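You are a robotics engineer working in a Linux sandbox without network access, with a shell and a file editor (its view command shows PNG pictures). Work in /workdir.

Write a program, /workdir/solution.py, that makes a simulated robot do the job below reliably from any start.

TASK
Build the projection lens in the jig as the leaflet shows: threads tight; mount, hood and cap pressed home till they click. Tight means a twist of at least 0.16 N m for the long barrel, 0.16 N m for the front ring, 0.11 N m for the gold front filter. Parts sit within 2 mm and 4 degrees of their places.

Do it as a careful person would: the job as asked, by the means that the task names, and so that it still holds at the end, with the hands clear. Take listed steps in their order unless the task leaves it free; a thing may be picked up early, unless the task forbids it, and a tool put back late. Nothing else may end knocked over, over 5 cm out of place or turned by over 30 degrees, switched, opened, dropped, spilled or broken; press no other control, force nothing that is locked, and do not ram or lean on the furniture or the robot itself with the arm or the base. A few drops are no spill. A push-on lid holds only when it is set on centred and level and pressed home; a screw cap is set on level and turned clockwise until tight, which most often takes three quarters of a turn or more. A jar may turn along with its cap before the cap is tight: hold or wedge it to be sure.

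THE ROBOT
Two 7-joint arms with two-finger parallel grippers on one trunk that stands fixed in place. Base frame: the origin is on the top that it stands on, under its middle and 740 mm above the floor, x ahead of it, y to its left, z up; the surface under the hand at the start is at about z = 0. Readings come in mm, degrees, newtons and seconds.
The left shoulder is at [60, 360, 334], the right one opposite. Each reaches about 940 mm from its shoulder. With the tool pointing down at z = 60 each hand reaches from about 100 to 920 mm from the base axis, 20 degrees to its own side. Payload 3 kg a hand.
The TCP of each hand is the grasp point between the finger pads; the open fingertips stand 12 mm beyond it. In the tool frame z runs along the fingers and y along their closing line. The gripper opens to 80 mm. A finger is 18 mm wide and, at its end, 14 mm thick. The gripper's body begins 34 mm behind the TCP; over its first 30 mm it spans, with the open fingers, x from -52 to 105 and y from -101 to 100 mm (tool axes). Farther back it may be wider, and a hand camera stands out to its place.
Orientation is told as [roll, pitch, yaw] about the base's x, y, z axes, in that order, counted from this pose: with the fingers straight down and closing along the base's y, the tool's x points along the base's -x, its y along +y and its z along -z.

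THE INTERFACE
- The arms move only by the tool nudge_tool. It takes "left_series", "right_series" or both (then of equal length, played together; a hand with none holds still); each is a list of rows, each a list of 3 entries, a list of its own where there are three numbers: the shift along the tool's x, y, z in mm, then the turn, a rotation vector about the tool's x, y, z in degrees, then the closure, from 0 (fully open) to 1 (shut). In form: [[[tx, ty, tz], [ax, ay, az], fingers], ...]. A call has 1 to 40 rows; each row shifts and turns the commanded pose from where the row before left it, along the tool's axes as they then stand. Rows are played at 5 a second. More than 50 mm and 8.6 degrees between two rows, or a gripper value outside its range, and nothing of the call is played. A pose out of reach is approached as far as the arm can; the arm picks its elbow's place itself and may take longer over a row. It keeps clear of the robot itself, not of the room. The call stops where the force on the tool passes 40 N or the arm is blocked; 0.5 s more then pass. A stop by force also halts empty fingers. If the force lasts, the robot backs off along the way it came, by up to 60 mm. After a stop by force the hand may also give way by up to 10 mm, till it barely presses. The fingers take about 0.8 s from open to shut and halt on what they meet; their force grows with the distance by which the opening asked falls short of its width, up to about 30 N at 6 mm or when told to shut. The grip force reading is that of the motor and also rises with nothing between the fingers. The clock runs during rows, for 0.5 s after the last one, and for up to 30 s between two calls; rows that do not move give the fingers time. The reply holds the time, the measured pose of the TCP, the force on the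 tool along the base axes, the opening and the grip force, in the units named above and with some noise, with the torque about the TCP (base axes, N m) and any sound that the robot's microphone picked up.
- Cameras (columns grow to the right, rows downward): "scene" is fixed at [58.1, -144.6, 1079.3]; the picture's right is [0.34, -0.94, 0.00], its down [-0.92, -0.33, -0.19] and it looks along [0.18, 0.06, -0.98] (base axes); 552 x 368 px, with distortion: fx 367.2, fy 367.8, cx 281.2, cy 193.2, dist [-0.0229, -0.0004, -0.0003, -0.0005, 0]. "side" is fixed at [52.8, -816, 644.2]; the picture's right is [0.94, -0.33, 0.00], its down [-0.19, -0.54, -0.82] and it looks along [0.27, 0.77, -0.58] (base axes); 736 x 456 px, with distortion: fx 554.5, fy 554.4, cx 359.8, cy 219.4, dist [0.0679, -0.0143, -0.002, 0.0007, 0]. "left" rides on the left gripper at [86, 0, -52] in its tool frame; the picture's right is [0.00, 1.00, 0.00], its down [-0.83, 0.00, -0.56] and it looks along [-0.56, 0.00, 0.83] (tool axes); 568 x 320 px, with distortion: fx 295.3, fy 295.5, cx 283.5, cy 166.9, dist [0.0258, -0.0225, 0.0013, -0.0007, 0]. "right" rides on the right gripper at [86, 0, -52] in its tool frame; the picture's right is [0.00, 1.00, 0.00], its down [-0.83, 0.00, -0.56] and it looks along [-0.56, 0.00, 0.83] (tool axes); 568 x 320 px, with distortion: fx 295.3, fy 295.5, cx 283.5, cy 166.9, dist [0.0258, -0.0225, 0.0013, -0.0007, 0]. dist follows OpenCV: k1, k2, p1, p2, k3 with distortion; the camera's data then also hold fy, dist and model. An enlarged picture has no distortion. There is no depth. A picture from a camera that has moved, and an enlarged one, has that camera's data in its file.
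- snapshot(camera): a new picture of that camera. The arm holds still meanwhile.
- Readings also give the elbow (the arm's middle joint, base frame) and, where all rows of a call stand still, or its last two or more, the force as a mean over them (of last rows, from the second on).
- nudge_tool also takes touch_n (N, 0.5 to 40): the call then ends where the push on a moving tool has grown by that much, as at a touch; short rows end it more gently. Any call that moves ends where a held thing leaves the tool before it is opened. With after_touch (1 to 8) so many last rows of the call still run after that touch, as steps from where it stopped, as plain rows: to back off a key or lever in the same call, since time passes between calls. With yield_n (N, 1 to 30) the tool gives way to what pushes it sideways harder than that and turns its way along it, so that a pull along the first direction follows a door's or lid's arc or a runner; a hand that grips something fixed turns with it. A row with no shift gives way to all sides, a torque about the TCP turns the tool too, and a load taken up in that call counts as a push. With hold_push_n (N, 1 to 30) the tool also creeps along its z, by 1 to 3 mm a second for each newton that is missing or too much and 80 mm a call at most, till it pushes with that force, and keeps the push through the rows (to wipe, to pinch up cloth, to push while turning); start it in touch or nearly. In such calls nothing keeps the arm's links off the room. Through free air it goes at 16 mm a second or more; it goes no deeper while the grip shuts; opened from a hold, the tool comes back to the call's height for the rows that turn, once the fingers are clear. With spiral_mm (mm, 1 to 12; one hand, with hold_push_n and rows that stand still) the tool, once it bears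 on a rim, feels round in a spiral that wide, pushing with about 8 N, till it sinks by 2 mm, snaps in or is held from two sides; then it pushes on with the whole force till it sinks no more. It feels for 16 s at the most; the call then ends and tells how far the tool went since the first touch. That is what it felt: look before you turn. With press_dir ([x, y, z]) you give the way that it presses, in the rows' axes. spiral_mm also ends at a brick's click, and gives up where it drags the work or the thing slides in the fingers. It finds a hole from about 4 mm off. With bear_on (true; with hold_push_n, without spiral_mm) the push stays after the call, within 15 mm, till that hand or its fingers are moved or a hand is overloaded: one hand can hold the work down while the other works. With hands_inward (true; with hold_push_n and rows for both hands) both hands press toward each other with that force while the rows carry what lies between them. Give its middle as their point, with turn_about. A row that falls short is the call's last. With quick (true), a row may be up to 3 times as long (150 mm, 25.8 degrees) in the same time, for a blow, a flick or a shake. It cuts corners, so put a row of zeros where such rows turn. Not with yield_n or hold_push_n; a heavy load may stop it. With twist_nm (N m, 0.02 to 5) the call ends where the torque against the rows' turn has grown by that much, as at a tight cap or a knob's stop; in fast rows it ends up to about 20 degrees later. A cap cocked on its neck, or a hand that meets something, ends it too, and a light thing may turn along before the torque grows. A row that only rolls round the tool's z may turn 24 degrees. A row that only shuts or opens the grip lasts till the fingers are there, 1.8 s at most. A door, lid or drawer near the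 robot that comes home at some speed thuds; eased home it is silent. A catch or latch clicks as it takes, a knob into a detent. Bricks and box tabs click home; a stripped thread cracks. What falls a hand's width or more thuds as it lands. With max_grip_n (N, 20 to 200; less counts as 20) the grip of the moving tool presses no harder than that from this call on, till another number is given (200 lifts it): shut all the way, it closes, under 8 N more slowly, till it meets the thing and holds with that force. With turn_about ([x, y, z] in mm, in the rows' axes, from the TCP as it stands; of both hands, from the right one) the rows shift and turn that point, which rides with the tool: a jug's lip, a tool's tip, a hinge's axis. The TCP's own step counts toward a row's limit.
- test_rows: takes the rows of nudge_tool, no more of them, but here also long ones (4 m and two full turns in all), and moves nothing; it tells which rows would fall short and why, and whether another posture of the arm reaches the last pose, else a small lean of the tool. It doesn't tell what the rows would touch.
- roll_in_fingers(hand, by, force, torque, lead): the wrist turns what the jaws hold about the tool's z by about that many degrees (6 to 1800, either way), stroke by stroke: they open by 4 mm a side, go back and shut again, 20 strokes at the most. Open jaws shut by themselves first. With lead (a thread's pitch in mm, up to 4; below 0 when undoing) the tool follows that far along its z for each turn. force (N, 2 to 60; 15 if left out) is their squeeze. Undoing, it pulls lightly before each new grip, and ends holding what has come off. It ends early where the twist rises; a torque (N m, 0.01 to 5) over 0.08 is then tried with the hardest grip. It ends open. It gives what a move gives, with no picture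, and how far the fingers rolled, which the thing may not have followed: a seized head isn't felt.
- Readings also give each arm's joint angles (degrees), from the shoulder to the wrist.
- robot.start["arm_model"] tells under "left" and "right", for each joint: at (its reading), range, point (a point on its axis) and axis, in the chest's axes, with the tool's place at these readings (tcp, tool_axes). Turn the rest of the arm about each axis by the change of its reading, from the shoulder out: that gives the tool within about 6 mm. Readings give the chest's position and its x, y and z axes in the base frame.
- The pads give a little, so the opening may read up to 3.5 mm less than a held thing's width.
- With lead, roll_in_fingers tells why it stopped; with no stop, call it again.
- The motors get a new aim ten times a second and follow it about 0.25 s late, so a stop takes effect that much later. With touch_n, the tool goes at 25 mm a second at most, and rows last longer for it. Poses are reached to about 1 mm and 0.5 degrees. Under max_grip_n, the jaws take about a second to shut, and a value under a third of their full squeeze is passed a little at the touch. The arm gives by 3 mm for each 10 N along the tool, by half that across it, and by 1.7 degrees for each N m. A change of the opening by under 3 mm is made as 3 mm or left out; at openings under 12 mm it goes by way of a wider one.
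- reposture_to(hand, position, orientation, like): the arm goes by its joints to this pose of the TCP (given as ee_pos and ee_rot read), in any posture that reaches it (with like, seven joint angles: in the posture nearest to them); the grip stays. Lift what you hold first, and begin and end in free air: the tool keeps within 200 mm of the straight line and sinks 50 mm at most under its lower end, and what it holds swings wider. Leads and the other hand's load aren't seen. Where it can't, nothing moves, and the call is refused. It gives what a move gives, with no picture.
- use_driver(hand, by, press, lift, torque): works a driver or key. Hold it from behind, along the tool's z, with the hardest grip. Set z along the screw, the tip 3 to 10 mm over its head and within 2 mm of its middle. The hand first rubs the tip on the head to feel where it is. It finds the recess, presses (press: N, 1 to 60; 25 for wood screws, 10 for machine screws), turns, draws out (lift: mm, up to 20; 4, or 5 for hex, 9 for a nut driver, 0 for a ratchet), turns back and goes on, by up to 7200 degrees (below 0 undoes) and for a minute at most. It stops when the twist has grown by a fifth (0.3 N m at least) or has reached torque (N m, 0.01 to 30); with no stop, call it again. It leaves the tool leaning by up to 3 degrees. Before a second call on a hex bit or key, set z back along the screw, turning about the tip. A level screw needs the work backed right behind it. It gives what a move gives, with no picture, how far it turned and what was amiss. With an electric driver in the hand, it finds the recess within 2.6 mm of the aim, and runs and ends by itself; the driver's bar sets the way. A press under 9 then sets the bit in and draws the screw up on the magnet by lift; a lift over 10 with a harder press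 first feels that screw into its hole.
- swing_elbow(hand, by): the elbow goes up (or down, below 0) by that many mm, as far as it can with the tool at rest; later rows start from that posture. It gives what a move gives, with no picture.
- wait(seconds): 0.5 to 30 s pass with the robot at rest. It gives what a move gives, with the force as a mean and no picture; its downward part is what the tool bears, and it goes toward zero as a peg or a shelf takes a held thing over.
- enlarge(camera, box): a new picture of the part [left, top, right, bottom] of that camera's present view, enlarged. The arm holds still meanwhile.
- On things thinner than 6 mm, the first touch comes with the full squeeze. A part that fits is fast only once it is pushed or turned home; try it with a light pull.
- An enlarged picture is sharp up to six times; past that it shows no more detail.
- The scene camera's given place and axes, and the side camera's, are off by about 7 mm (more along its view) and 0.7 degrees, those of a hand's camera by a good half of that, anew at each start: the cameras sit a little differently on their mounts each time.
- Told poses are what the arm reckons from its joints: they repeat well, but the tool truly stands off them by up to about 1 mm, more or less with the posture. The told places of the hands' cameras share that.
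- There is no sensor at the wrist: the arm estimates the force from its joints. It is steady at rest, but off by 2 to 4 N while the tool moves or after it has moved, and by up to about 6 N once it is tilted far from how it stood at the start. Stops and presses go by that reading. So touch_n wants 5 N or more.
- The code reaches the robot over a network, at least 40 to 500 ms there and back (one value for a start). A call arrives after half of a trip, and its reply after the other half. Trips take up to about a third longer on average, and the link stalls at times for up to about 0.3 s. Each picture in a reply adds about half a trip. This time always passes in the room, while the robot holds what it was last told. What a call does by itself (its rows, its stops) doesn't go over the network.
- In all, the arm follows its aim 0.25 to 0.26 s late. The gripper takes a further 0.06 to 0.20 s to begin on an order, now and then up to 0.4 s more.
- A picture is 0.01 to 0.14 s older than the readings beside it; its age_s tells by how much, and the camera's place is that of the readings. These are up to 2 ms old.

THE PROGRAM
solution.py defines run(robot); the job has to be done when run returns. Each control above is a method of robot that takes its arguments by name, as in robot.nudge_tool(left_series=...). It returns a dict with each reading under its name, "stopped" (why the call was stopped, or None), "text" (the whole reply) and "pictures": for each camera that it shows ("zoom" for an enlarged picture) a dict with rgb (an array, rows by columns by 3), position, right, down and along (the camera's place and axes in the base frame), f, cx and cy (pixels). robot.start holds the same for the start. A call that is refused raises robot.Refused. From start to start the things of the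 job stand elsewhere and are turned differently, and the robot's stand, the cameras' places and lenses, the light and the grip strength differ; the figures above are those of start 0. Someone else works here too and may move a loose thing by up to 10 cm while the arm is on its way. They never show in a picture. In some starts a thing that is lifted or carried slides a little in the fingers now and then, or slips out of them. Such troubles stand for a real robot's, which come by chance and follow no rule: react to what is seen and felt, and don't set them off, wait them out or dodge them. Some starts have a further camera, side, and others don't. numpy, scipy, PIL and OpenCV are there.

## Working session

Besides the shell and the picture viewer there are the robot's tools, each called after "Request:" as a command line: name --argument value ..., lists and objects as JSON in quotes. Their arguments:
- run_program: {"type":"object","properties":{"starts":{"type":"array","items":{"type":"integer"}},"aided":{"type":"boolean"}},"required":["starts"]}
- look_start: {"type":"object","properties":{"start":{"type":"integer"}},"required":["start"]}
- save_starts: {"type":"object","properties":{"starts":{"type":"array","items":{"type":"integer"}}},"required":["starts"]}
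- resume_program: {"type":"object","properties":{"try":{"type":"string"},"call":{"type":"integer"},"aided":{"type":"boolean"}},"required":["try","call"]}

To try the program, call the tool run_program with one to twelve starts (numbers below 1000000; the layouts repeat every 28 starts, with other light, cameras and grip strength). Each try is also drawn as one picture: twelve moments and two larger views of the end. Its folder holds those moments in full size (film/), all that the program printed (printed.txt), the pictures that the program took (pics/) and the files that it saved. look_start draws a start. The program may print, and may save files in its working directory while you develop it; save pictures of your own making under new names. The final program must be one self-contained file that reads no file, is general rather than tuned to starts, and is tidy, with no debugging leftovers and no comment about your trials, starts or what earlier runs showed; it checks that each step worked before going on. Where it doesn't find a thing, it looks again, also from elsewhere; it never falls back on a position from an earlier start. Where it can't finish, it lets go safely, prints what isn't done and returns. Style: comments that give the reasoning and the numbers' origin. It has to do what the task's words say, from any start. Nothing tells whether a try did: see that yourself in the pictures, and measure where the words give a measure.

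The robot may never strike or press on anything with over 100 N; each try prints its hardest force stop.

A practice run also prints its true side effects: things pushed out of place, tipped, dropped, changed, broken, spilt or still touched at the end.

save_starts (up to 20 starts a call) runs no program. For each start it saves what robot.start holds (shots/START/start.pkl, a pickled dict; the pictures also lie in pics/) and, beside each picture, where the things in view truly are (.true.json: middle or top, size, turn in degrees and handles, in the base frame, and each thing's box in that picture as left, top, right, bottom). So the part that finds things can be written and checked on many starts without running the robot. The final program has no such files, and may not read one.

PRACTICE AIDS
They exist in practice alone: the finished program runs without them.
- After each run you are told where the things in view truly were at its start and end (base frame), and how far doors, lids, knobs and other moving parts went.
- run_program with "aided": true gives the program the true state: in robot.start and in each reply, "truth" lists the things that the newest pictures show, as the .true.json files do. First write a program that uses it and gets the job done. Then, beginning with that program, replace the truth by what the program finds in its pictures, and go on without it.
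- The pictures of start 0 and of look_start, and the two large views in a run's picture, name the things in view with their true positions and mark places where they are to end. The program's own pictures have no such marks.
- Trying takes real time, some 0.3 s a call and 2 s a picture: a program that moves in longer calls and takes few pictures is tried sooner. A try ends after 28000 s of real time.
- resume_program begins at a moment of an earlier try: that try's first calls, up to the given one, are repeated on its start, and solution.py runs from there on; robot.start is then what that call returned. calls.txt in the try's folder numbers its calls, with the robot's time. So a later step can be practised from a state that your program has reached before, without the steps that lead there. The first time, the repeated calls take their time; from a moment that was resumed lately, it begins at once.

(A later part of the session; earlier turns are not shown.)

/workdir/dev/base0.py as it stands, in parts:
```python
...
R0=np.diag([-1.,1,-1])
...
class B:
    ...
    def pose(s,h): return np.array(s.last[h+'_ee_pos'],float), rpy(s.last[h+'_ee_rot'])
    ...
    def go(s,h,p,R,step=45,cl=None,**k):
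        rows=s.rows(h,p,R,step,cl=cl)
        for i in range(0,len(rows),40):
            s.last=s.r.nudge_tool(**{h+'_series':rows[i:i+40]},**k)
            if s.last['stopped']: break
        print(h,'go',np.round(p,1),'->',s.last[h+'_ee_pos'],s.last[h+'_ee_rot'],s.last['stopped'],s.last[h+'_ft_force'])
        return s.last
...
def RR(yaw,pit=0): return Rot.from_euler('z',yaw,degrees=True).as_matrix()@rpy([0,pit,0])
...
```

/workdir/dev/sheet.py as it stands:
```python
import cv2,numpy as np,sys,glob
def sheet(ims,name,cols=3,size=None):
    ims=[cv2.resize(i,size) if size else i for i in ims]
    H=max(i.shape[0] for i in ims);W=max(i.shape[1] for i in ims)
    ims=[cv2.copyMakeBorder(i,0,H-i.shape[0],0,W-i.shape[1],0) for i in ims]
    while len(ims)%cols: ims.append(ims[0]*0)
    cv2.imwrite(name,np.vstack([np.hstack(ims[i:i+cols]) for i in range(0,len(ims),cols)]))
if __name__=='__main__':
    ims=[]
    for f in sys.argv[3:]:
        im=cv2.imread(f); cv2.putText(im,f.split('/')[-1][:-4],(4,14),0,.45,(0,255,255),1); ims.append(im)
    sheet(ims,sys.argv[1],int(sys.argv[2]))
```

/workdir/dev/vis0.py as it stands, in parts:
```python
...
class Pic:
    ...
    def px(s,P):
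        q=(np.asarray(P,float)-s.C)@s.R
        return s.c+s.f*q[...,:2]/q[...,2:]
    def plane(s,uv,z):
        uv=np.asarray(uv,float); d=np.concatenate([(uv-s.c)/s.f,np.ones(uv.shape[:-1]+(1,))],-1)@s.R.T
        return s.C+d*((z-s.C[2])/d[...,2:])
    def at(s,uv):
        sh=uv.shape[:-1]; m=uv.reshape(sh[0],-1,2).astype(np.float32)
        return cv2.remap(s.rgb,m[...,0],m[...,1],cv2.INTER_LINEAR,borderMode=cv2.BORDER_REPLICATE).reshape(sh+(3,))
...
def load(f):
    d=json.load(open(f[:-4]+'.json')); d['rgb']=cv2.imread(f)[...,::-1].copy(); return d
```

Request:
run_program --starts '[0]' --aided true

```text
start 0: the program ran to its end; ended at 55 s after 368 calls; force stops 0; side effects: none; picture: runs/009_start0/film.png
truly, at the start (base frame, mm): gold lens cell middle [562.0, 285.0, 8.0], turned -54.0 degrees; spacer ring middle [241.0, 339.0, 7.0], turned -113.0 degrees; red lens cell middle [257.0, 126.0, 8.0], turned 122.0 degrees; aperture stop middle [426.0, 222.0, 7.0], turned 176.0 degrees; green lens cell middle [423.0, 120.0, 8.0], turned 1.0 degrees; spacer ring middle [449.0, 333.0, 7.0], turned -62.0 degrees; blue lens cell middle [501.0, 208.0, 8.0], turned -94.0 degrees; aperture ring middle [294.0, -163.0, 8.0], turned 2.0 degrees; orange trim ring middle [501.0, -157.0, 6.0], turned 3.0 degrees; ribbed focus ring middle [381.0, -413.0, 22.0], turned 17.0 degrees; square lens mount middle [336.0, 267.0, 10.0], turned 5.0 degrees; long barrel middle [129.0, -74.0, 25.0], turned 36.0 degrees; front ring middle [185.0, -275.0, 10.0], turned 172.0 degrees; gold front filter middle [402.0, -247.0, 7.0], turned -144.0 degrees; lens hood middle [617.0, -376.0, 14.0], turned 122.0 degrees; white lens cap middle [407.0, -155.0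, 8.0], turned -84.0 degrees
truly, at the end (base frame, mm): gold lens cell middle [562.0, 285.0, 8.0], turned -54.0 degrees; spacer ring middle [241.0, 339.0, 7.0], turned -113.0 degrees; red lens cell middle [257.0, 126.0, 8.0], turned 122.0 degrees; aperture stop middle [426.0, 222.0, 7.0], turned 176.0 degrees; green lens cell middle [423.0, 120.0, 8.0], turned 1.0 degrees; spacer ring middle [449.0, 333.0, 7.0], turned -62.0 degrees; blue lens cell middle [501.0, 208.0, 8.0], turned -94.0 degrees; aperture ring middle [294.0, -163.0, 8.0], turned 2.0 degrees; orange trim ring middle [501.0, -157.0, 6.0], turned 3.0 degrees; ribbed focus ring middle [381.0, -413.0, 22.0], turned 17.0 degrees; square lens mount middle [336.0, 267.0, 10.0], turned 5.0 degrees; long barrel middle [129.0, -74.0, 25.0], turned 36.0 degrees; front ring middle [185.0, -275.0, 10.0], turned 172.0 degrees; gold front filter middle [402.0, -247.0, 7.0], turned -144.0 degrees; lens hood middle [617.0, -376.0, 14.0], turned 122.0 degrees; white lens cap middle [407.0, -155.0, 8.0], turned -84.0 degrees
right go [ 500 -480  350] -> [499.9, -480.8, 349.8] [0.2, 0.0, 0.2] None [0.1, 0.0, -0.5]
left go [400   0 120] -> [399.0, -0.6, 119.9] [0.1, 0.0, 0.0] None [1.6, -1.3, 2.9]
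right go [ 330 -660  350] -> [330.7, -658.6, 350.0] [0.0, 0.0, 0.1] None [1.0, 1.4, -1.4]
left go [400   0 120] -> [400.0, 0.3, 120.0] [0.0, 0.0, 0.0] None [1.9, -1.2, 2.9]
left go [500 480 350] -> [500.6, 478.7, 350.4] [0.0, 0.0, 0.0] None [-0.3, -0.5, 1.1]
right go [400   0 120] -> [402.4, -0.1, 120.0] [0.0, -0.2, -0.1] None [0.3, 0.7, 1.3]
left go [330 660 350] -> [329.2, 660.2, 349.8] [-0.2, -0.1, -0.1] None [0.6, -0.9, 0.2]
right go [400   0 120] -> [400.0, -0.2, 119.6] [-0.1, 0.3, -0.1] None [0.8, -0.1, 0.7]
```

```bash
cd /workdir; cat runs/$(ls runs | tail -1)/reach.txt
```

```text
l 500 (21, 188) 176 ObbbB BbbbB BbbbB 
l 500 (101, -234) 595 aaaaa aabbb bbbbb 
l 500 (102, 226) 140 bbbbb OOOOO OOOOO 
l 500 (140, -251) 616 aaaaa bbbbb bbbbb 
l 500 (174, -298) 667 bbbbb bbbbb bbbbb 
l 500 (184, -350) 720 aaaaa baaaa bbbbb 
l 500 (207, 339) 148 OOOOO OOOOO OOOOO 
l 500 (208, -309) 685 OaObO OOOOO OOOOO 
l 330 (101, -234) 595 aaaaa aaaaa bbbbb 
l 330 (140, -251) 616 aaaaa abbbb bbbbb 
l 330 (174, -298) 667 aaaaa bbbba bbbbb 
l 330 (184, -350) 720 aaaaa aabaa bbbbb 
l 330 (208, -309) 685 OaOaa OOOOO OOOOO 
r 500 (21, 188) 549 aAAAA OOOOO BBOOO 
r 500 (101, -234) 132 bbbbb bbbbb OOOOO 
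r 500 (102, 226) 587 aaaaa bbbbb OOOOO 
r 500 (140, -251) 135 bbbbb bbObb OOOOO 
r 500 (174, -298) 129 bbbbb bbbbb OOOOO 
r 500 (184, -350) 124 bbbbb bbbbb bOOOb 
r 500 (207, 339) 714 aaaaa OOOOO OOOOO 
r 500 (208, -309) 156 OOOOO OOOOO OOOOO 
r 330 (21, 188) 549 bOOOO OOOOO BBOOO 
r 330 (102, 226) 587 aaaaa bbbbb OOOOO 
r 330 (207, 339) 714 aaaaa OOOOO OOOOO 
```

```bash
cd /workdir
cat dev/base0.py > solution.py; cat >> solution.py <<'E'
import pickle
def run(robot):
    b=B(robot); out=[]
    for h,sg in (('left',1),('right',-1)):
        p,R=b.pose(h); b.go(h,[p[0],p[1],350],R)
    order=(('left',1),('right',-1))
    for h,sg in order: b.go(h,[500,480*sg,350],RR(0))
    for h,sg in order:
        for p,pit in (((540,330*sg,330),20),((420,400*sg,330),36),((300,140*sg,330),40),((470,40*sg,330),25)):
            b.go(h,p,RR(0,pit))
            out.append((h,robot.enlarge(camera=h,box=[0,0,568,320])['pictures']['zoom']))
        b.go(h,[500,480*sg,350],RR(0))
    pickle.dump((out,robot.start['truth']),open('survey.pkl','wb'))
_p=print
def print(*a,**k):
    if a[-2]: _p(*a)
E
```

```text
(no output)
```

Request:
run_program --starts '[28,33,34]' --aided true

```text
start 28: the program ran to its end; ended at 30 s after 22 calls; force stops 0; side effects: none; picture: runs/010_start28/film.png
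truly, at the start (base frame, mm): gold lens cell middle [562.0, 285.0, 8.0], turned -54.0 degrees; spacer ring middle [241.0, 339.0, 7.0], turned -113.0 degrees; red lens cell middle [257.0, 126.0, 8.0], turned 122.0 degrees; aperture stop middle [426.0, 222.0, 7.0], turned 176.0 degrees; green lens cell middle [423.0, 120.0, 8.0], turned 1.0 degrees; spacer ring middle [449.0, 333.0, 7.0], turned -62.0 degrees; blue lens cell middle [501.0, 208.0, 8.0], turned -94.0 degrees; aperture ring middle [294.0, -163.0, 8.0], turned 2.0 degrees; orange trim ring middle [501.0, -157.0, 6.0], turned 3.0 degrees; ribbed focus ring middle [381.0, -413.0, 22.0], turned 17.0 degrees; square lens mount middle [336.0, 267.0, 10.0], turned 5.0 degrees; long barrel middle [129.0, -74.0, 25.0], turned 36.0 degrees; front ring middle [185.0, -275.0, 10.0], turned 172.0 degrees; gold front filter middle [402.0, -247.0, 7.0], turned -144.0 degrees; lens hood middle [617.0, -376.0, 14.0], turned 122.0 degrees; white lens cap middle [407.0, -155.0, 8.0], turned -84.0 degrees
truly, at the end (base frame, mm): gold lens cell middle [562.0, 285.0, 8.0], turned -54.0 degrees; spacer ring middle [241.0, 339.0, 7.0], turned -113.0 degrees; red lens cell middle [257.0, 126.0, 8.0], turned 122.0 degrees; aperture stop middle [426.0, 222.0, 7.0], turned 176.0 degrees; green lens cell middle [423.0, 120.0, 8.0], turned 1.0 degrees; spacer ring middle [449.0, 333.0, 7.0], turned -62.0 degrees; blue lens cell middle [501.0, 208.0, 8.0], turned -94.0 degrees; aperture ring middle [294.0, -163.0, 8.0], turned 2.0 degrees; orange trim ring middle [501.0, -157.0, 6.0], turned 3.0 degrees; ribbed focus ring middle [381.0, -413.0, 22.0], turned 17.0 degrees; square lens mount middle [336.0, 267.0, 10.0], turned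 5.0 degrees; long barrel middle [129.0, -74.0, 25.0], turned 36.0 degrees; front ring middle [185.0, -275.0, 10.0], turned 172.0 degrees; gold front filter middle [402.0, -247.0, 7.0], turned -144.0 degrees; lens hood middle [617.0, -376.0, 14.0], turned 122.0 degrees; white lens cap middle [407.0, -155.0, 8.0], turned -84.0 degrees

start 33: the program ran to its end; ended at 32 s after 22 calls; force stops 0; side effects: none; picture: runs/010_start33/film.png
truly, at the start (base frame, mm): gold lens cell middle [229.0, -87.0, 8.0], turned -90.0 degrees; spacer ring middle [562.0, 160.0, 7.0], turned 148.0 degrees; red lens cell middle [430.0, 59.0, 8.0], turned 163.0 degrees; aperture stop middle [375.0, -4.0, 7.0], turned 90.0 degrees; green lens cell middle [523.0, 35.0, 8.0], turned 75.0 degrees; spacer ring middle [349.0, 310.0, 7.0], turned -61.0 degrees; blue lens cell middle [191.0, -150.0, 8.0], turned -160.0 degrees; aperture ring middle [520.0, -321.0, 8.0], turned 0.0 degrees; orange trim ring middle [269.0, -203.0, 6.0], turned -150.0 degrees; ribbed focus ring middle [503.0, -149.0, 22.0], turned -88.0 degrees; square lens mount middle [314.0, 176.0, 10.0], turned -9.0 degrees; long barrel middle [550.0, -536.0, 25.0], turned -131.0 degrees; front ring middle [451.0, -503.0, 10.0], turned -92.0 degrees; gold front filter middle [285.0, -371.0, 7.0], turned -166.0 degrees; lens hood middle [432.0, -339.0, 14.0], turned 39.0 degrees; white lens cap middle [328.0, -467.0, 8.0], turned -133.0 degrees
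truly, at the end (base frame, mm): gold lens cell middle [229.0, -87.0, 8.0], turned -90.0 degrees; spacer ring middle [562.0, 160.0, 7.0], turned 148.0 degrees; red lens cell middle [430.0, 59.0, 8.0], turned 163.0 degrees; aperture stop middle [375.0, -4.0, 7.0], turned 90.0 degrees; green lens cell middle [523.0, 35.0, 8.0], turned 75.0 degrees; spacer ring middle [349.0, 310.0, 7.0], turned -61.0 degrees; blue lens cell middle [191.0, -150.0, 8.0], turned -160.0 degrees; aperture ring middle [520.0, -321.0, 8.0], turned 0.0 degrees; orange trim ring middle [269.0, -203.0, 6.0], turned -150.0 degrees; ribbed focus ring middle [503.0, -149.0, 22.0], turned -88.0 degrees; square lens mount middle [314.0, 176.0, 10.0], turned -9.0 degrees; long barrel middle [550.0, -536.0, 25.0], turned -131.0 degrees; front ring middle [451.0, -503.0, 10.0], turned -92.0 degrees; gold front filter middle [285.0, -371.0, 7.0], turned -166.0 degrees; lens hood middle [432.0, -339.0, 14.0], turned 39.0 degrees; white lens cap middle [328.0, -467.0, 8.0], turned -133.0 degrees

start 34: the program ran to its end; ended at 32 s after 22 calls; force stops 0; side effects: none; picture: runs/010_start34/film.png
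truly, at the start (base frame, mm): gold lens cell middle [244.0, 8.0, 8.0], turned 155.0 degrees; spacer ring middle [103.0, 158.0, 7.0], turned 28.0 degrees; red lens cell middle [436.0, 188.0, 8.0], turned 126.0 degrees; aperture stop middle [465.0, 43.0, 7.0], turned 97.0 degrees; green lens cell middle [506.0, 120.0, 8.0], turned 15.0 degrees; spacer ring middle [499.0, -80.0, 7.0], turned -110.0 degrees; blue lens cell middle [396.0, 85.0, 8.0], turned -2.0 degrees; aperture ring middle [489.0, -233.0, 8.0], turned -24.0 degrees; orange trim ring middle [466.0, -455.0, 6.0], turned 12.0 degrees; ribbed focus ring middle [183.0, -244.0, 22.0], turned 20.0 degrees; square lens mount middle [259.0, -99.0, 10.0], turned -20.0 degrees; long barrel middle [458.0, -359.0, 25.0], turned -153.0 degrees; front ring middle [319.0, -248.0, 10.0], turned -82.0 degrees; gold front filter middle [329.0, -331.0, 7.0], turned -124.0 degrees; lens hood middle [496.0, -538.0, 14.0], turned -4.0 degrees; white lens cap middle [349.0, -476.0, 8.0], turned 153.0 degrees
truly, at the end (base frame, mm): gold lens cell middle [244.0, 8.0, 8.0], turned 155.0 degrees; spacer ring middle [103.0, 158.0, 7.0], turned 28.0 degrees; red lens cell middle [436.0, 188.0, 8.0], turned 126.0 degrees; aperture stop middle [465.0, 43.0, 7.0], turned 97.0 degrees; green lens cell middle [506.0, 120.0, 8.0], turned 15.0 degrees; spacer ring middle [499.0, -80.0, 7.0], turned -110.0 degrees; blue lens cell middle [396.0, 85.0, 8.0], turned -2.0 degrees; aperture ring middle [489.0, -233.0, 8.0], turned -24.0 degrees; orange trim ring middle [466.0, -455.0, 6.0], turned 12.0 degrees; ribbed focus ring middle [183.0, -244.0, 22.0], turned 20.0 degrees; square lens mount middle [259.0, -99.0, 10.0], turned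 -20.0 degrees; long barrel middle [458.0, -359.0, 25.0], turned -153.0 degrees; front ring middle [319.0, -248.0, 10.0], turned -82.0 degrees; gold front filter middle [329.0, -331.0, 7.0], turned -124.0 degrees; lens hood middle [496.0, -538.0, 14.0], turned -4.0 degrees; white lens cap middle [349.0, -476.0, 8.0], turned 153.0 degrees
```

```bash
cd /workdir; ls runs | tail -3; python3 dev/sheet.py pics/a.png 3 runs/*start28/pics/*zoom.png runs/*start34/pics/*zoom.png
```

```text
010_start28
010_start33
010_start34
```

View /workdir/pics/a.png

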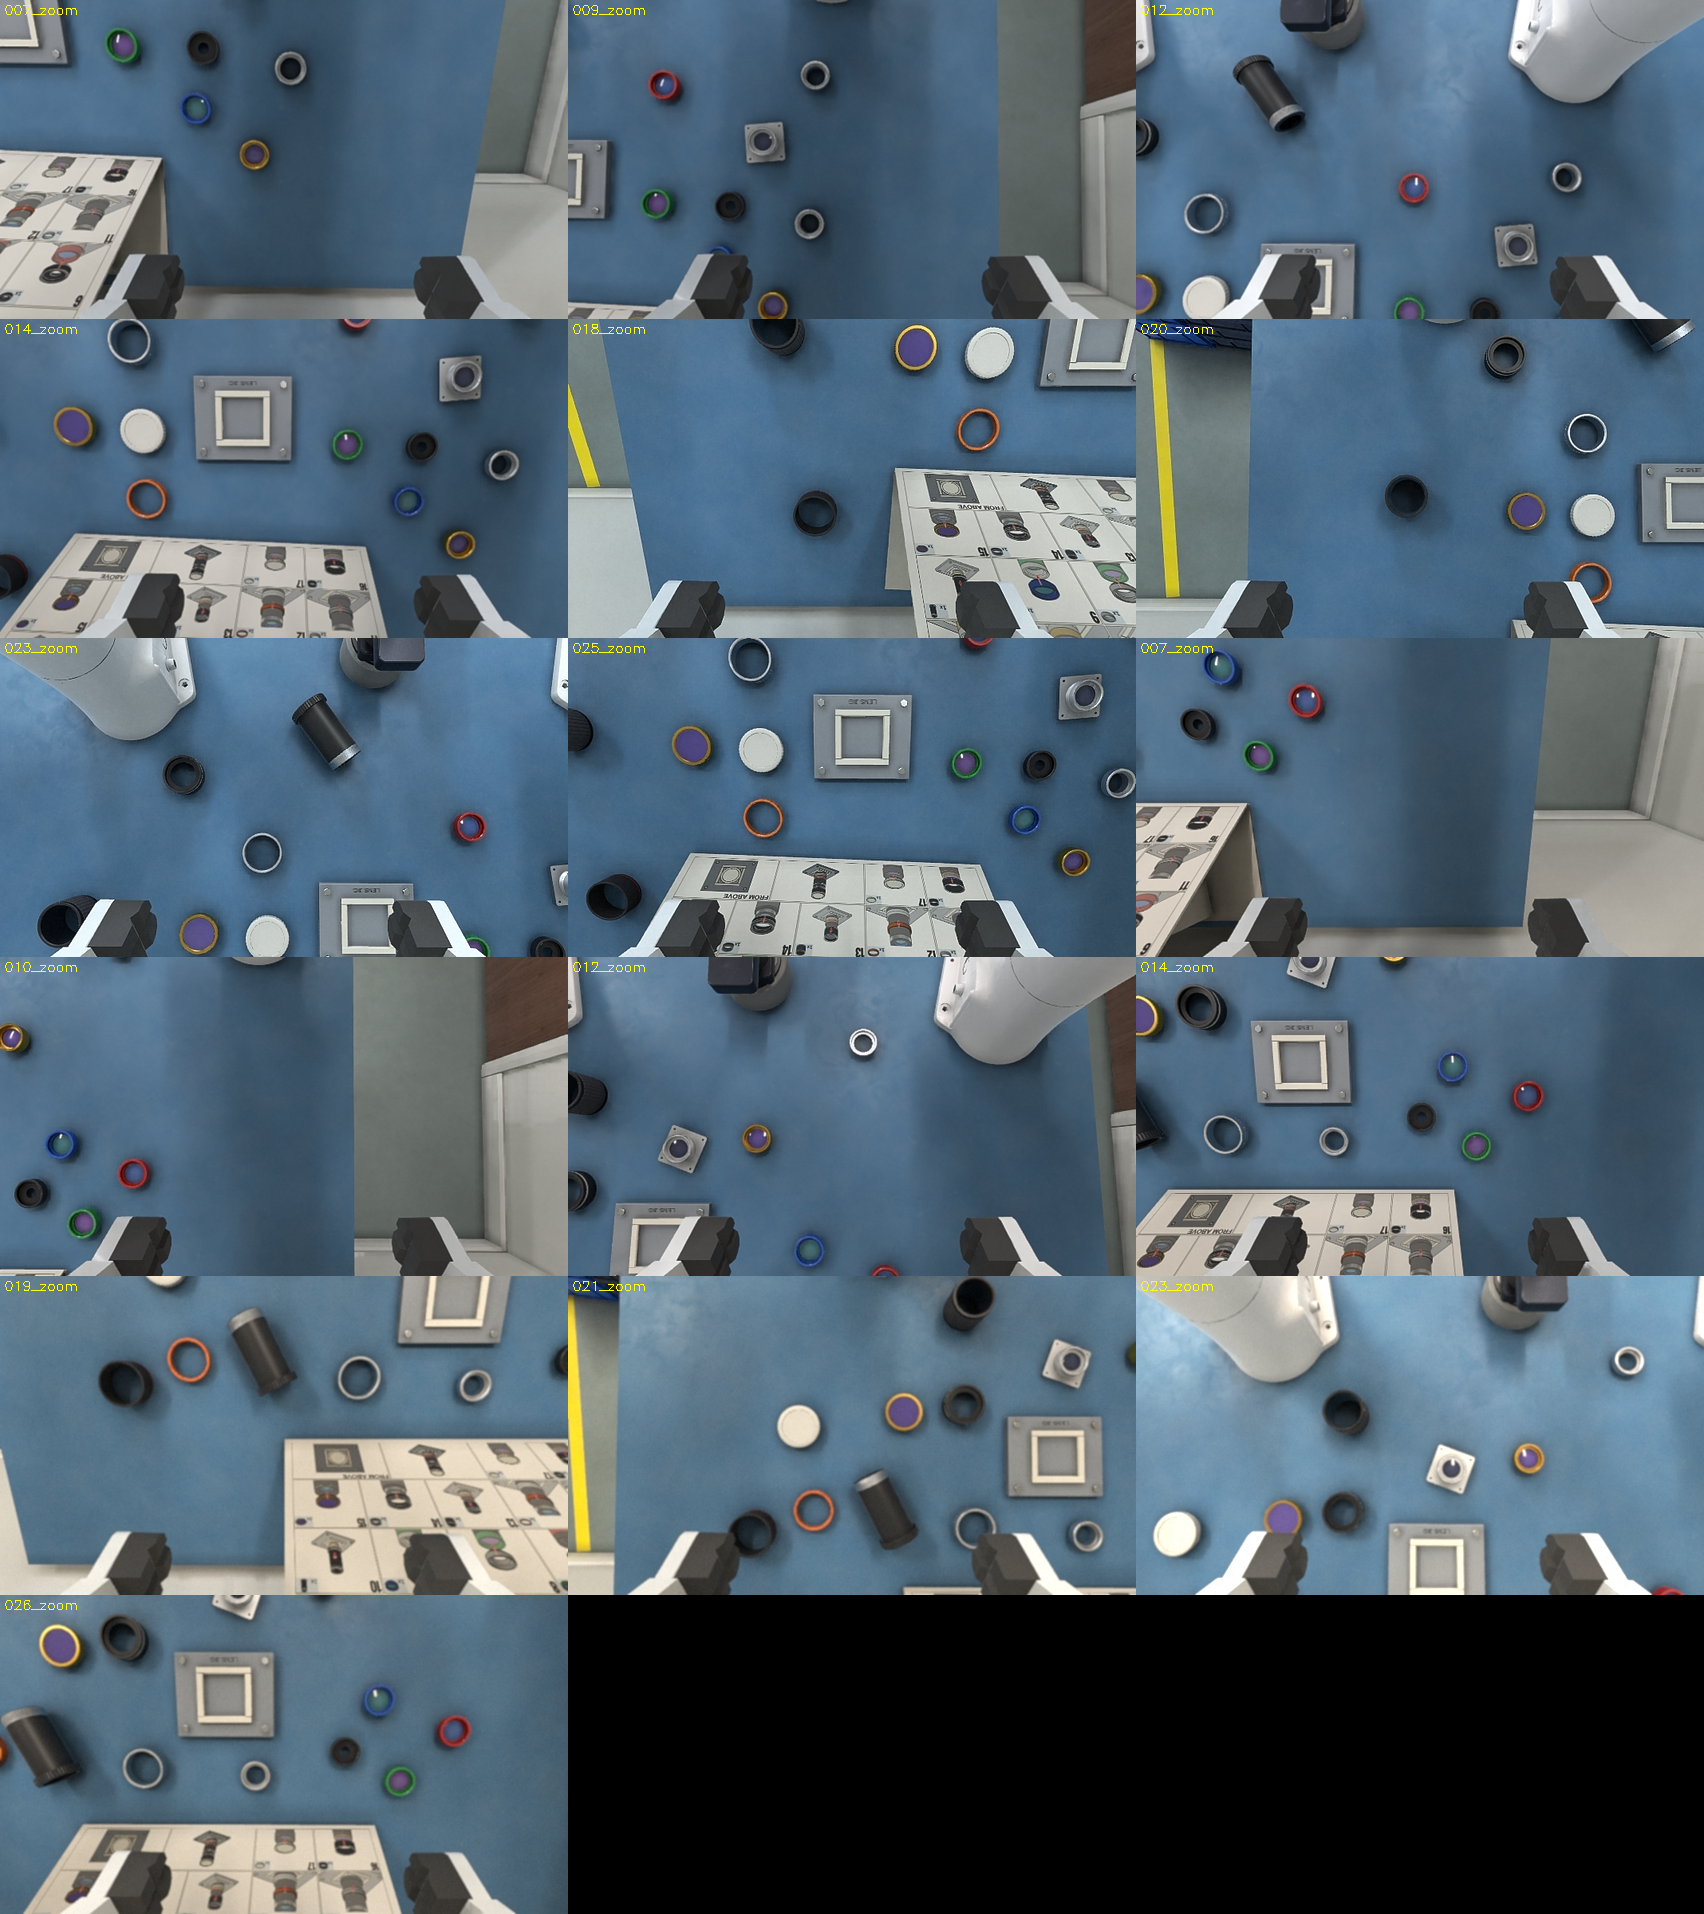

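```bash
cd /workdir; cat > t6.py <<'E'
import sys; sys.path.insert(0,'dev')
from vis0 import *
from sheet import sheet
def ortho(p,z=0,s=2.):
    X,Y=np.meshgrid(np.arange(850,-100,-s),np.arange(800,-800,-s),indexing='ij')
    uv=p.px(np.stack([X,Y,X*0+z],-1)); ok=(uv[...,0]>0)&(uv[...,0]<p.w-1)&(uv[...,1]>0)&(uv[...,1]<p.h-1)
    ok&=~((uv[...,1]>250)&(abs(uv[...,0]-283)>90)&(abs(uv[...,0]-283)<230))
    return p.at(uv),ok,np.hypot(X-p.C[0],Y-p.C[1])
ims=[]
for f in sys.argv[1:]:
    D,T=pickle.load(open(f+'/survey.pkl','rb')); best=None
    for h,d in D:
        im,ok,r=ortho(Pic(d)); r[~ok]=1e9
        if best is None: best=r; out=im*ok[...,None]
        else: m=r<best; out[m]=im[m]; best=np.minimum(best,r)
    out=out[...,::-1].astype(np.uint8).copy()
    for x in range(0,900,100): cv2.line(out,(0,(850-x)//2),(800,(850-x)//2),(0,255,255),1) ; cv2.putText(out,str(x),(0,(850-x)//2),0,.4,(0,0,255))
    for y in range(-700,800,100): cv2.line(out,((800-y)//2,0),((800-y)//2,475),(0,255,255),1); cv2.putText(out,str(y),((800-y)//2,470),0,.4,(0,0,255))
    ims.append(out)
sheet(ims,'pics/a.png',2)
def tri(obs):
    A=np.zeros((3,3));b=np.zeros(3)
    for p,uv in obs:
        d=p.plane(np.array(uv,float),-100)-p.C; d/=np.linalg.norm(d); M=np.eye(3)-np.outer(d,d); A+=M;b+=M@p.C
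    return np.linalg.solve(A,b).round()
a=Pic(load('runs/003_start0/pics/006_right.png')); z=Pic(load('runs/003_start0/pics/004_zoom.png')); sd=Pic(load('start0/pics/000_side.png'))
print('bottom right',tri([(a,(75,1)),(z,(387,360))]),'bottom left',tri([(a,(457,8)),(z,(24,235))]),'top right',tri([(a,(24,295)),(z,(510,89))]),tri([(sd,(661,144)),(z,(510,89))]),tri([(sd,(558,303)),(z,(387,360))]))
E
python3 t6.py runs/010_start28 runs/010_start33 runs/010_start34
```

```text
bottom right [ 552. -267.   19.] bottom left [556. 143.  26.] top right [ 701. -269.  274.] [ 715. -267.  263.] [ 584. -276.  -14.]
```

View /workdir/pics/a.png

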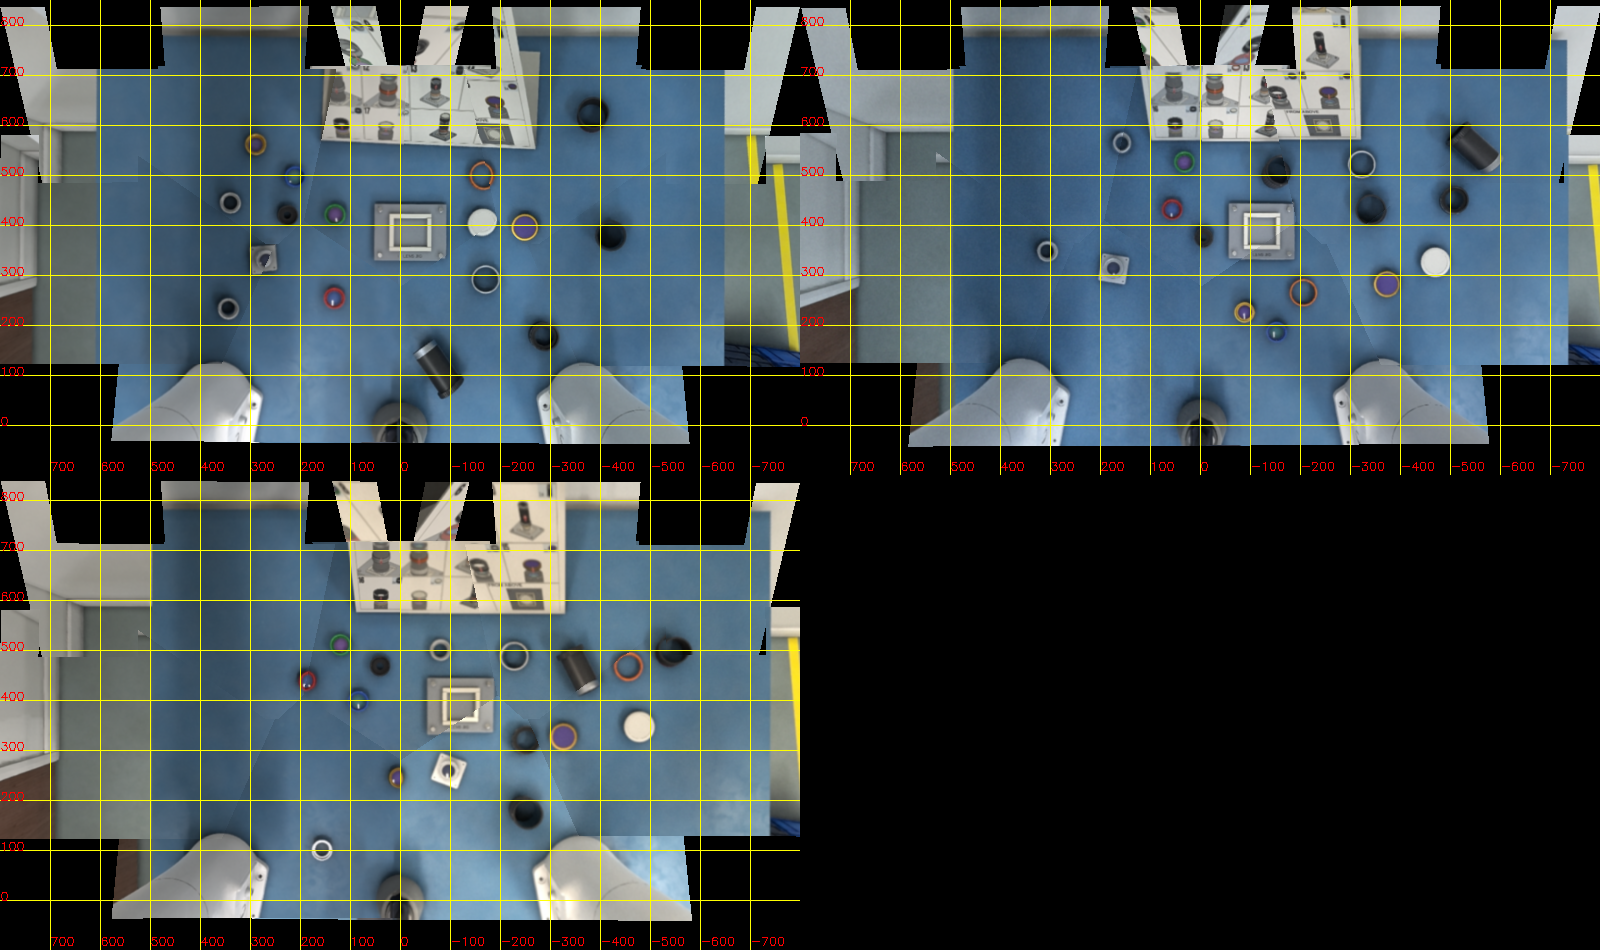

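```bash
cd /workdir
cat > dev/p0_head.py <<'E'
import itertools
import math

import cv2
import numpy as np
from scipy.optimize import least_squares
from scipy.spatial.transform import Rotation

E
cat > dev/p2_motion.py <<'E'

# --------------------------------------------------------------------------- poses

# A pose is (x, y, z, yaw, lean). The lean is a turn about the fingers' closing line; a positive
# one raises the camera, and at 34 degrees the camera looks straight down.
FINGERS_DOWN = np.diag([-1.0, 1.0, -1.0])
CAMERA_AT = np.array([86.0, 0.0, -52.0])
CAMERA_TILT = 34.2
TIP = 12.0                      # the fingertips stand this far beyond the TCP


class Trouble(Exception):
    """A step that did not go as it should."""


def unit(degrees):
    return np.array([math.cos(math.radians(degrees)), math.sin(math.radians(degrees))])


def bearing(v):
    return math.degrees(math.atan2(v[1], v[0]))


def wrap(degrees, period=360.0):
    return (degrees + period / 2) % period - period / 2


def tool_axes(pose):
    angles = np.asarray(pose)[..., [4, 3]]
    return Rotation.from_euler("yz", angles, degrees=True).as_matrix() @ FINGERS_DOWN


def shifted(pose, by):
    out = np.array(pose, float)
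    out[:len(by)] += by
    return out


def backed(pose, mm):
    """The pose drawn back along the fingers."""
    return shifted(pose, -mm * tool_axes(pose)[:, 2])


def raised(pose, z):
    return np.r_[pose[:2], z, pose[3:]]


def between(a, b, mm, degrees):
    """Poses from a (left out) to b, at most so far apart."""
    n = max(1, math.ceil(np.linalg.norm(b[:3] - a[:3]) / mm), math.ceil(np.linalg.norm(b[3:] - a[3:]) / degrees))
    return [a + (b - a) * (i + 1) / n for i in range(n)]


def densified(poses, mm, degrees):
    return [p for a, b in zip(poses, poses[1:]) for p in between(a, b, mm, degrees)]


# --------------------------------------------------------------------------- the room

def box_points(xs, ys, zs, step):
    """Points on the faces of a box."""
    axes = [np.linspace(lo, hi, max(2, math.ceil(abs(hi - lo) / step) + 1)) for lo, hi in (xs, ys, zs)]
    grid = np.stack(np.meshgrid(*axes, indexing="ij"), -1).reshape(-1, 3)
    return grid[((grid == [xs[0], ys[0], zs[0]]) | (grid == [xs[1], ys[1], zs[1]])).any(1)]


# The palm and the camera fill the span that the robot's description gives for the gripper's body.
PALM = np.vstack([box_points((-45, 45), (-101, 101), (-34, -44), 18), box_points((-52, 52), (-101, 101), (-45, -105), 30),
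                  box_points((45, 106), (-24, 24), (-34, -80), 22)])


def finger_points(opening):
    """A finger is 18 mm wide and 14 mm thick at its end; it thickens toward the palm."""
    one = np.vstack([box_points((-9, 9), (0, 14), (TIP, -10), 9), box_points((-11, 11), (0, 26), (-16, -34), 13)])
    one[:, 1] += opening / 2
    return np.vstack([one, one * [1, -1, 1]])


def solid_distance(across, up):
    """Distance to a solid, given the distances outside its outline and above its top."""
    return np.hypot(np.maximum(across, 0), np.maximum(up, 0)) + np.minimum(np.maximum(across, up), 0)


class Room:
    """What the arms must keep clear of. The robot itself only keeps clear of its own body."""

    def __init__(self):
        self.wall = None            # x of the table's far edge
        self.leaflet = None         # x, y of the middle of its foot, and its yaw
        self.jig = None             # x, y and yaw
        self.tower = 0.0            # top of what stands in the jig
        self.things = []

    def distance(self, points, without=()):
        """Distance from each point to the nearest thing that stands on the table."""
        xy, z = points[..., :2], points[..., 2]
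        d = self.wall - xy[..., 0]
        local = (xy - self.leaflet[:2]) @ np.array([unit(self.leaflet[2]), unit(self.leaflet[2] + 90)]).T
        face = np.maximum(z * math.cos(LEAFLET_SLOPE) - local[..., 0] * math.sin(LEAFLET_SLOPE), z - LEAFLET_TOP)
        d = np.minimum(d, solid_distance(abs(local[..., 1]) - LEAFLET_WIDTH / 2, face))
        if "jig" not in without:
            local = abs((xy - self.jig[:2]) @ np.array([unit(self.jig[2]), unit(self.jig[2] + 90)]).T) - JIG_PLATE
            d = np.minimum(d, solid_distance(local.max(-1), z - JIG_TOP))
            d = np.minimum(d, solid_distance(np.linalg.norm(xy - self.jig[:2], axis=-1) - TOWER_RADIUS, z - self.tower))
        for thing in self.things:
            if thing not in without:
                d = np.minimum(d, solid_distance(thing.outside(xy), z - thing.top))
        return d

    def clearance(self, arm, poses, opening, load=None, without=()):
        """Least room around the hand, the wrist and the load (points in the tool's frame) over these poses."""
        poses = np.atleast_2d(poses)
        axes = tool_axes(poses)
        local = np.vstack([PALM, finger_points(opening)] + ([] if load is None else [load]))
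        points = poses[:, None, :3] + local @ axes.transpose(0, 2, 1)
        room = self.distance(points, without).min()
        # The wrist, as balls: its last joint lies 207 mm behind the TCP and 88 mm toward the shoulder.
        along = axes[:, :, 2]
        inward = np.r_[arm.base, 334.0] - poses[:, :3]
        inward -= along * (inward * along).sum(1, keepdims=True)
        inward /= np.linalg.norm(inward, axis=1, keepdims=True)
        side = np.cross(along, inward)
        balls = np.stack([poses[:, :3] - back * along + off * inward + out * side for back, off, out in
                          ((135, 0, 0), (207, 0, 0), (207, 88, 0), (207, 88, 60), (207, 88, -60))], 1)
        room = min(room, self.distance(balls, without).min() - 58, balls[..., 2].min() - 58)
        # Low grasps bring the palm within a few mm of the table on purpose; only contact counts there.
        return -1.0 if points[:, :len(PALM), 2].min() < 1.0 else room


# --------------------------------------------------------------------------- one arm

class Arm:
    """Keeps track of the commanded pose and turns poses into rows."""

    def __init__(self, robot, name):
        self.robot, self.name = robot, name
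        self.side = 1 if name == "left" else -1
        self.base = np.array(robot.start["arm_model"][name]["point"][0][:2]) + robot.start["chest position"][:2]
        self.opening = 80.0
        self.lens = np.zeros(6)     # how the camera truly sits on its mount; see Picture
        self.aim = np.zeros(5)
        self.note(robot.start, lost=True)

    def note(self, reply, lost=False):
        """Take in a reply. After a stop or a push the commanded pose is only known to be near the measured one."""
        self.reply = reply
        self.at = np.array(reply[self.name + "_ee_pos"], float)
        self.axes = Rotation.from_euler("xyz", reply[self.name + "_ee_rot"], degrees=True).as_matrix() @ FINGERS_DOWN
        self.force = np.array(reply[self.name + "_ft_force"], float)
        self.width = reply[self.name + "_grip_width"]
        if lost:
            yaw = bearing(self.axes[:, 1]) - 90
            lean = math.degrees(math.atan2(self.axes[2, 0], -self.axes[2, 2]))
            self.aim = np.r_[self.at, self.aim[3] + wrap(yaw - self.aim[3]), lean]
            self.aim_axes = self.axes
        return reply

    def rows(self, poses, start=None):
        at, axes = (self.aim[:3], self.aim_axes) if start is None else (start[:3], tool_axes(start))
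        rows = []
        for pose in poses:
            new = tool_axes(pose)
            turn = Rotation.from_matrix(axes.T @ new).as_rotvec(degrees=True)
            rows.append([(axes.T @ (pose[:3] - at)).tolist(), turn.tolist(), 1 - self.opening / 80])
            at, axes = pose[:3], new
        return rows

    def play(self, poses, **options):
        """One row for each pose. Tells whether all were played to their end."""
        for i in range(0, len(poses), 40):
            part = poses[i:i + 40]
            reply = self.robot.nudge_tool(**{self.name + "_series": self.rows(part)}, **options)
            self.aim, self.aim_axes = np.array(part[-1], float), tool_axes(part[-1])
            cut = bool(reply["stopped"]) or "out of reach" in reply["text"]
            self.note(reply, lost=cut or "hold_push_n" in options or "yield_n" in options)
            if cut:
                return False
        return True

    def line(self, *poses, step=30.0, **options):
        """Straight moves through these poses, step mm a row."""
        return self.play(densified([self.aim, *poses], step, 7.0), **options)

    def settle(self, pose, within=0.3, tries=6):
        """Poses are reached only to about 1 mm but read to 0.1 mm, so correct by the reading. The arm
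        ignores very small corrections; each one therefore comes by way of a small lift."""
        for _ in range(tries):
            miss = pose[:3] - self.at
            tilt = Rotation.from_matrix(tool_axes(pose) @ self.axes.T).magnitude()
            if np.linalg.norm(miss[:2]) < within and abs(miss[2]) < 0.6 and math.degrees(tilt) < 0.45:
                break
            self.aim[:3] += 0.5 * (self.at - self.aim[:3])
            self.play([shifted(pose, [0, 0, 2.0]), pose])

    def grip(self, opening, **options):
        self.opening = float(np.clip(opening, 0, 80))
        self.play([self.aim] * 2, **options)
        self.play([self.aim] * 2)

    def rest(self, seconds=0.5):
        return self.note(self.robot.wait(seconds=seconds))

    def reaches(self, poses, start=None):
        """Whether the robot can take the hand through these poses without meeting itself or a joint's end."""
        rows = self.rows(poses, start)
        return len(rows) <= 40 and "every row is in reach" in self.robot.test_rows(**{self.name + "_series": rows})["text"]

    def yaw_near(self, xy, yaw):
        """The same yaw, wound to the middle of the last joint's range, and how far off that middle it is.
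        The joint runs 164 degrees either way from a yaw 45 degrees inward of the arm's own bearing."""
        middle = bearing(np.asarray(xy) - self.base) - 45 * self.side
        return middle + wrap(yaw - middle), abs(wrap(yaw - middle))

    def swing(self, a, b):
        """Poses from a to b on an arc around the arm's base, which a straight line might cut."""
        def polar(p):
            return np.r_[np.linalg.norm(p[:2] - self.base), bearing(p[:2] - self.base), p[2:]]
        n = max(1, math.ceil(np.linalg.norm(b[:2] - a[:2]) / 120), math.ceil(abs(b[3] - a[3]) / 90))
        steps = [polar(a) + (polar(b) - polar(a)) * (i + 1) / n for i in range(n)]
        return [np.r_[self.base + s[0] * unit(s[1]), s[2:]] for s in steps]

    def ways(self, a, b):
        """Ways from a to b, the plainest first: higher and higher, turning on the way, before or after it."""
        def roomy(p, z):
            # The elbow folds up fully when the hand is within about 300 mm of the base.
            out = p[:2] - self.base
            return np.r_[self.base + out * max(1, 340 / np.linalg.norm(out)), z, p[3:]]
        low = max(a[2], b[2])
        for z in [low] + [z for z in (110, 160, 220, 290, 360) if z > low + 20]:
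            up, over = roomy(a, z), roomy(b, z)
            yield [up] + self.swing(up, over) + [b]
            if abs(a[3] - b[3]) + abs(a[4] - b[4]) > 20:
                hub = (up + over) / 2
                hub[0] = max(hub[0], 340)
                before, after = np.r_[hub[:3], a[3:]], np.r_[hub[:3], b[3:]]
                yield [up] + self.swing(up, before) + self.swing(before, after) + self.swing(after, over) + [b]
E
cat > dev/tmp_consts.py <<'E'
LEAFLET_WIDTH=430.; LEAFLET_SLOPE=math.radians(61); LEAFLET_TOP=275.
JIG_PLATE=np.array([51.,64.]); JIG_TOP=16.; TOWER_RADIUS=31.
class Thing:
    def __init__(s,t):
        s.name=t['name']; s.xy=np.array(t['centre'][:2]); s.top=t['foot_top_z'][1]; s.r=t['size'][0]/2*(1.35 if 'mount' in s.name else 2 if 'barrel' in s.name else 1)
    def outside(s,xy): return np.linalg.norm(xy-s.xy,axis=-1)-s.r
E
cat dev/p0_head.py dev/tmp_consts.py dev/p2_motion.py > solution.py; cat >> solution.py <<'E'
import pickle
def travel(room,arm,goal):
    for way in itertools.islice(arm.ways(arm.aim,goal),12):
        if room.clearance(arm,densified([arm.aim]+way,20,10),arm.opening)>6 and arm.reaches(way):
            return arm.line(*way,step=45)
    return False
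def view(target,dist,yaw,lean):
    R=tool_axes([0,0,0,yaw,lean]); a=math.radians(CAMERA_TILT-6)
    return np.r_[np.array(target)-R@(CAMERA_AT+dist*np.array([-math.sin(a),0,math.cos(a)])),yaw,lean]
def zoomat(arm,c,half):
    q=arm.axes.T@(np.array(c,float)-arm.at)-CAMERA_AT; a=math.radians(CAMERA_TILT)
    z=q@[-math.sin(a),0,math.cos(a)]; u=283.5+295.3*q[1]/z; v=166.9+295.3*(q@[-math.cos(a),0,-math.sin(a)])/z
    hh=min(159,max(27,half*295.3/z)); w=hh*568/320
    u=np.clip(u,w,568-w); v=np.clip(v,hh,320-hh)
    return arm.robot.enlarge(camera=arm.name,box=[int(u-w),int(v-hh),int(u+w),int(v+hh)])['pictures']['zoom']
def run(robot):
    L,R=Arm(robot,'left'),Arm(robot,'right'); room=Room(); room.wall=775; room.leaflet=np.array([572,-115,0.]); room.jig=np.array([390,-122,0.])
    T=robot.start['truth']; room.things=[Thing(t) for t in T]; out=[]
    L.line(np.array([500,480,350,0,0.])); R.line(np.array([500,-480,350,0,0.]))
    a=R
    for yaw,lean,d in ((0,28,200),(0,5,200),(90,15,200),(170,15,200),(-60,15,200),(45,28,260)):
        ok=travel(room,a,view([390,-122,14],d,yaw,lean)); out.append(('jig',None,zoomat(a,[390,-122,14],56)))
    for t in T:
        if t['centre'][1]>200: continue
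        c=t['centre']; n=0
        for lean in (28,8,-12,-35):
            for yaw in (bearing(np.array(c[:2])-a.base)+k for k in (0,40,-40,80,-80,130)):
                g=view(c,(170 if lean>-20 else 200)+(60 if 'barrel' in t['name'] else 0),yaw,lean)
                if room.clearance(a,g,80)>10 and travel(room,a,g):
                    out.append((t['name'],c,zoomat(a,c,max(t['size'])*.5+(10 if 'mount' in t['name'] or 'focus' in t['name'] else 0)+7))); n+=1; break
        if n<4: print(t['name'],n)
    pickle.dump(out,open('geo.pkl','wb'))
E
```

```text
(no output)
```

Request:
run_program --starts '[33]' --aided true

```text
start 33: the program ran to its end; ended at 366 s after 851 calls; force stops 0; side effects: none; picture: runs/011_start33/film.png
truly, at the start (base frame, mm): gold lens cell middle [229.0, -87.0, 8.0], turned -90.0 degrees; spacer ring middle [562.0, 160.0, 7.0], turned 148.0 degrees; red lens cell middle [430.0, 59.0, 8.0], turned 163.0 degrees; aperture stop middle [375.0, -4.0, 7.0], turned 90.0 degrees; green lens cell middle [523.0, 35.0, 8.0], turned 75.0 degrees; spacer ring middle [349.0, 310.0, 7.0], turned -61.0 degrees; blue lens cell middle [191.0, -150.0, 8.0], turned -160.0 degrees; aperture ring middle [520.0, -321.0, 8.0], turned 0.0 degrees; orange trim ring middle [269.0, -203.0, 6.0], turned -150.0 degrees; ribbed focus ring middle [503.0, -149.0, 22.0], turned -88.0 degrees; square lens mount middle [314.0, 176.0, 10.0], turned -9.0 degrees; long barrel middle [550.0, -536.0, 25.0], turned -131.0 degrees; front ring middle [451.0, -503.0, 10.0], turned -92.0 degrees; gold front filter middle [285.0, -371.0, 7.0], turned -166.0 degrees; lens hood middle [432.0, -339.0, 14.0], turned 39.0 degrees; white lens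 cap middle [328.0, -467.0, 8.0], turned -133.0 degrees
truly, at the end (base frame, mm): gold lens cell middle [229.0, -87.0, 8.0], turned -90.0 degrees; spacer ring middle [562.0, 160.0, 7.0], turned 148.0 degrees; red lens cell middle [430.0, 59.0, 8.0], turned 163.0 degrees; aperture stop middle [375.0, -4.0, 7.0], turned 90.0 degrees; green lens cell middle [523.0, 35.0, 8.0], turned 75.0 degrees; spacer ring middle [349.0, 310.0, 7.0], turned -61.0 degrees; blue lens cell middle [191.0, -150.0, 8.0], turned -160.0 degrees; aperture ring middle [520.0, -321.0, 8.0], turned 0.0 degrees; orange trim ring middle [269.0, -203.0, 6.0], turned -150.0 degrees; ribbed focus ring middle [503.0, -149.0, 22.0], turned -88.0 degrees; square lens mount middle [314.0, 176.0, 10.0], turned -9.0 degrees; long barrel middle [550.0, -536.0, 25.0], turned -131.0 degrees; front ring middle [451.0, -503.0, 10.0], turned -92.0 degrees; gold front filter middle [285.0, -371.0, 7.0], turned -166.0 degrees; lens hood middle [432.0, -339.0, 14.0], turned 39.0 degrees; white lens cap middle [328.0, -467.0, 8.0], turned -133.0 degrees
spacer ring 1
gold front filter 2
white lens cap 3
```

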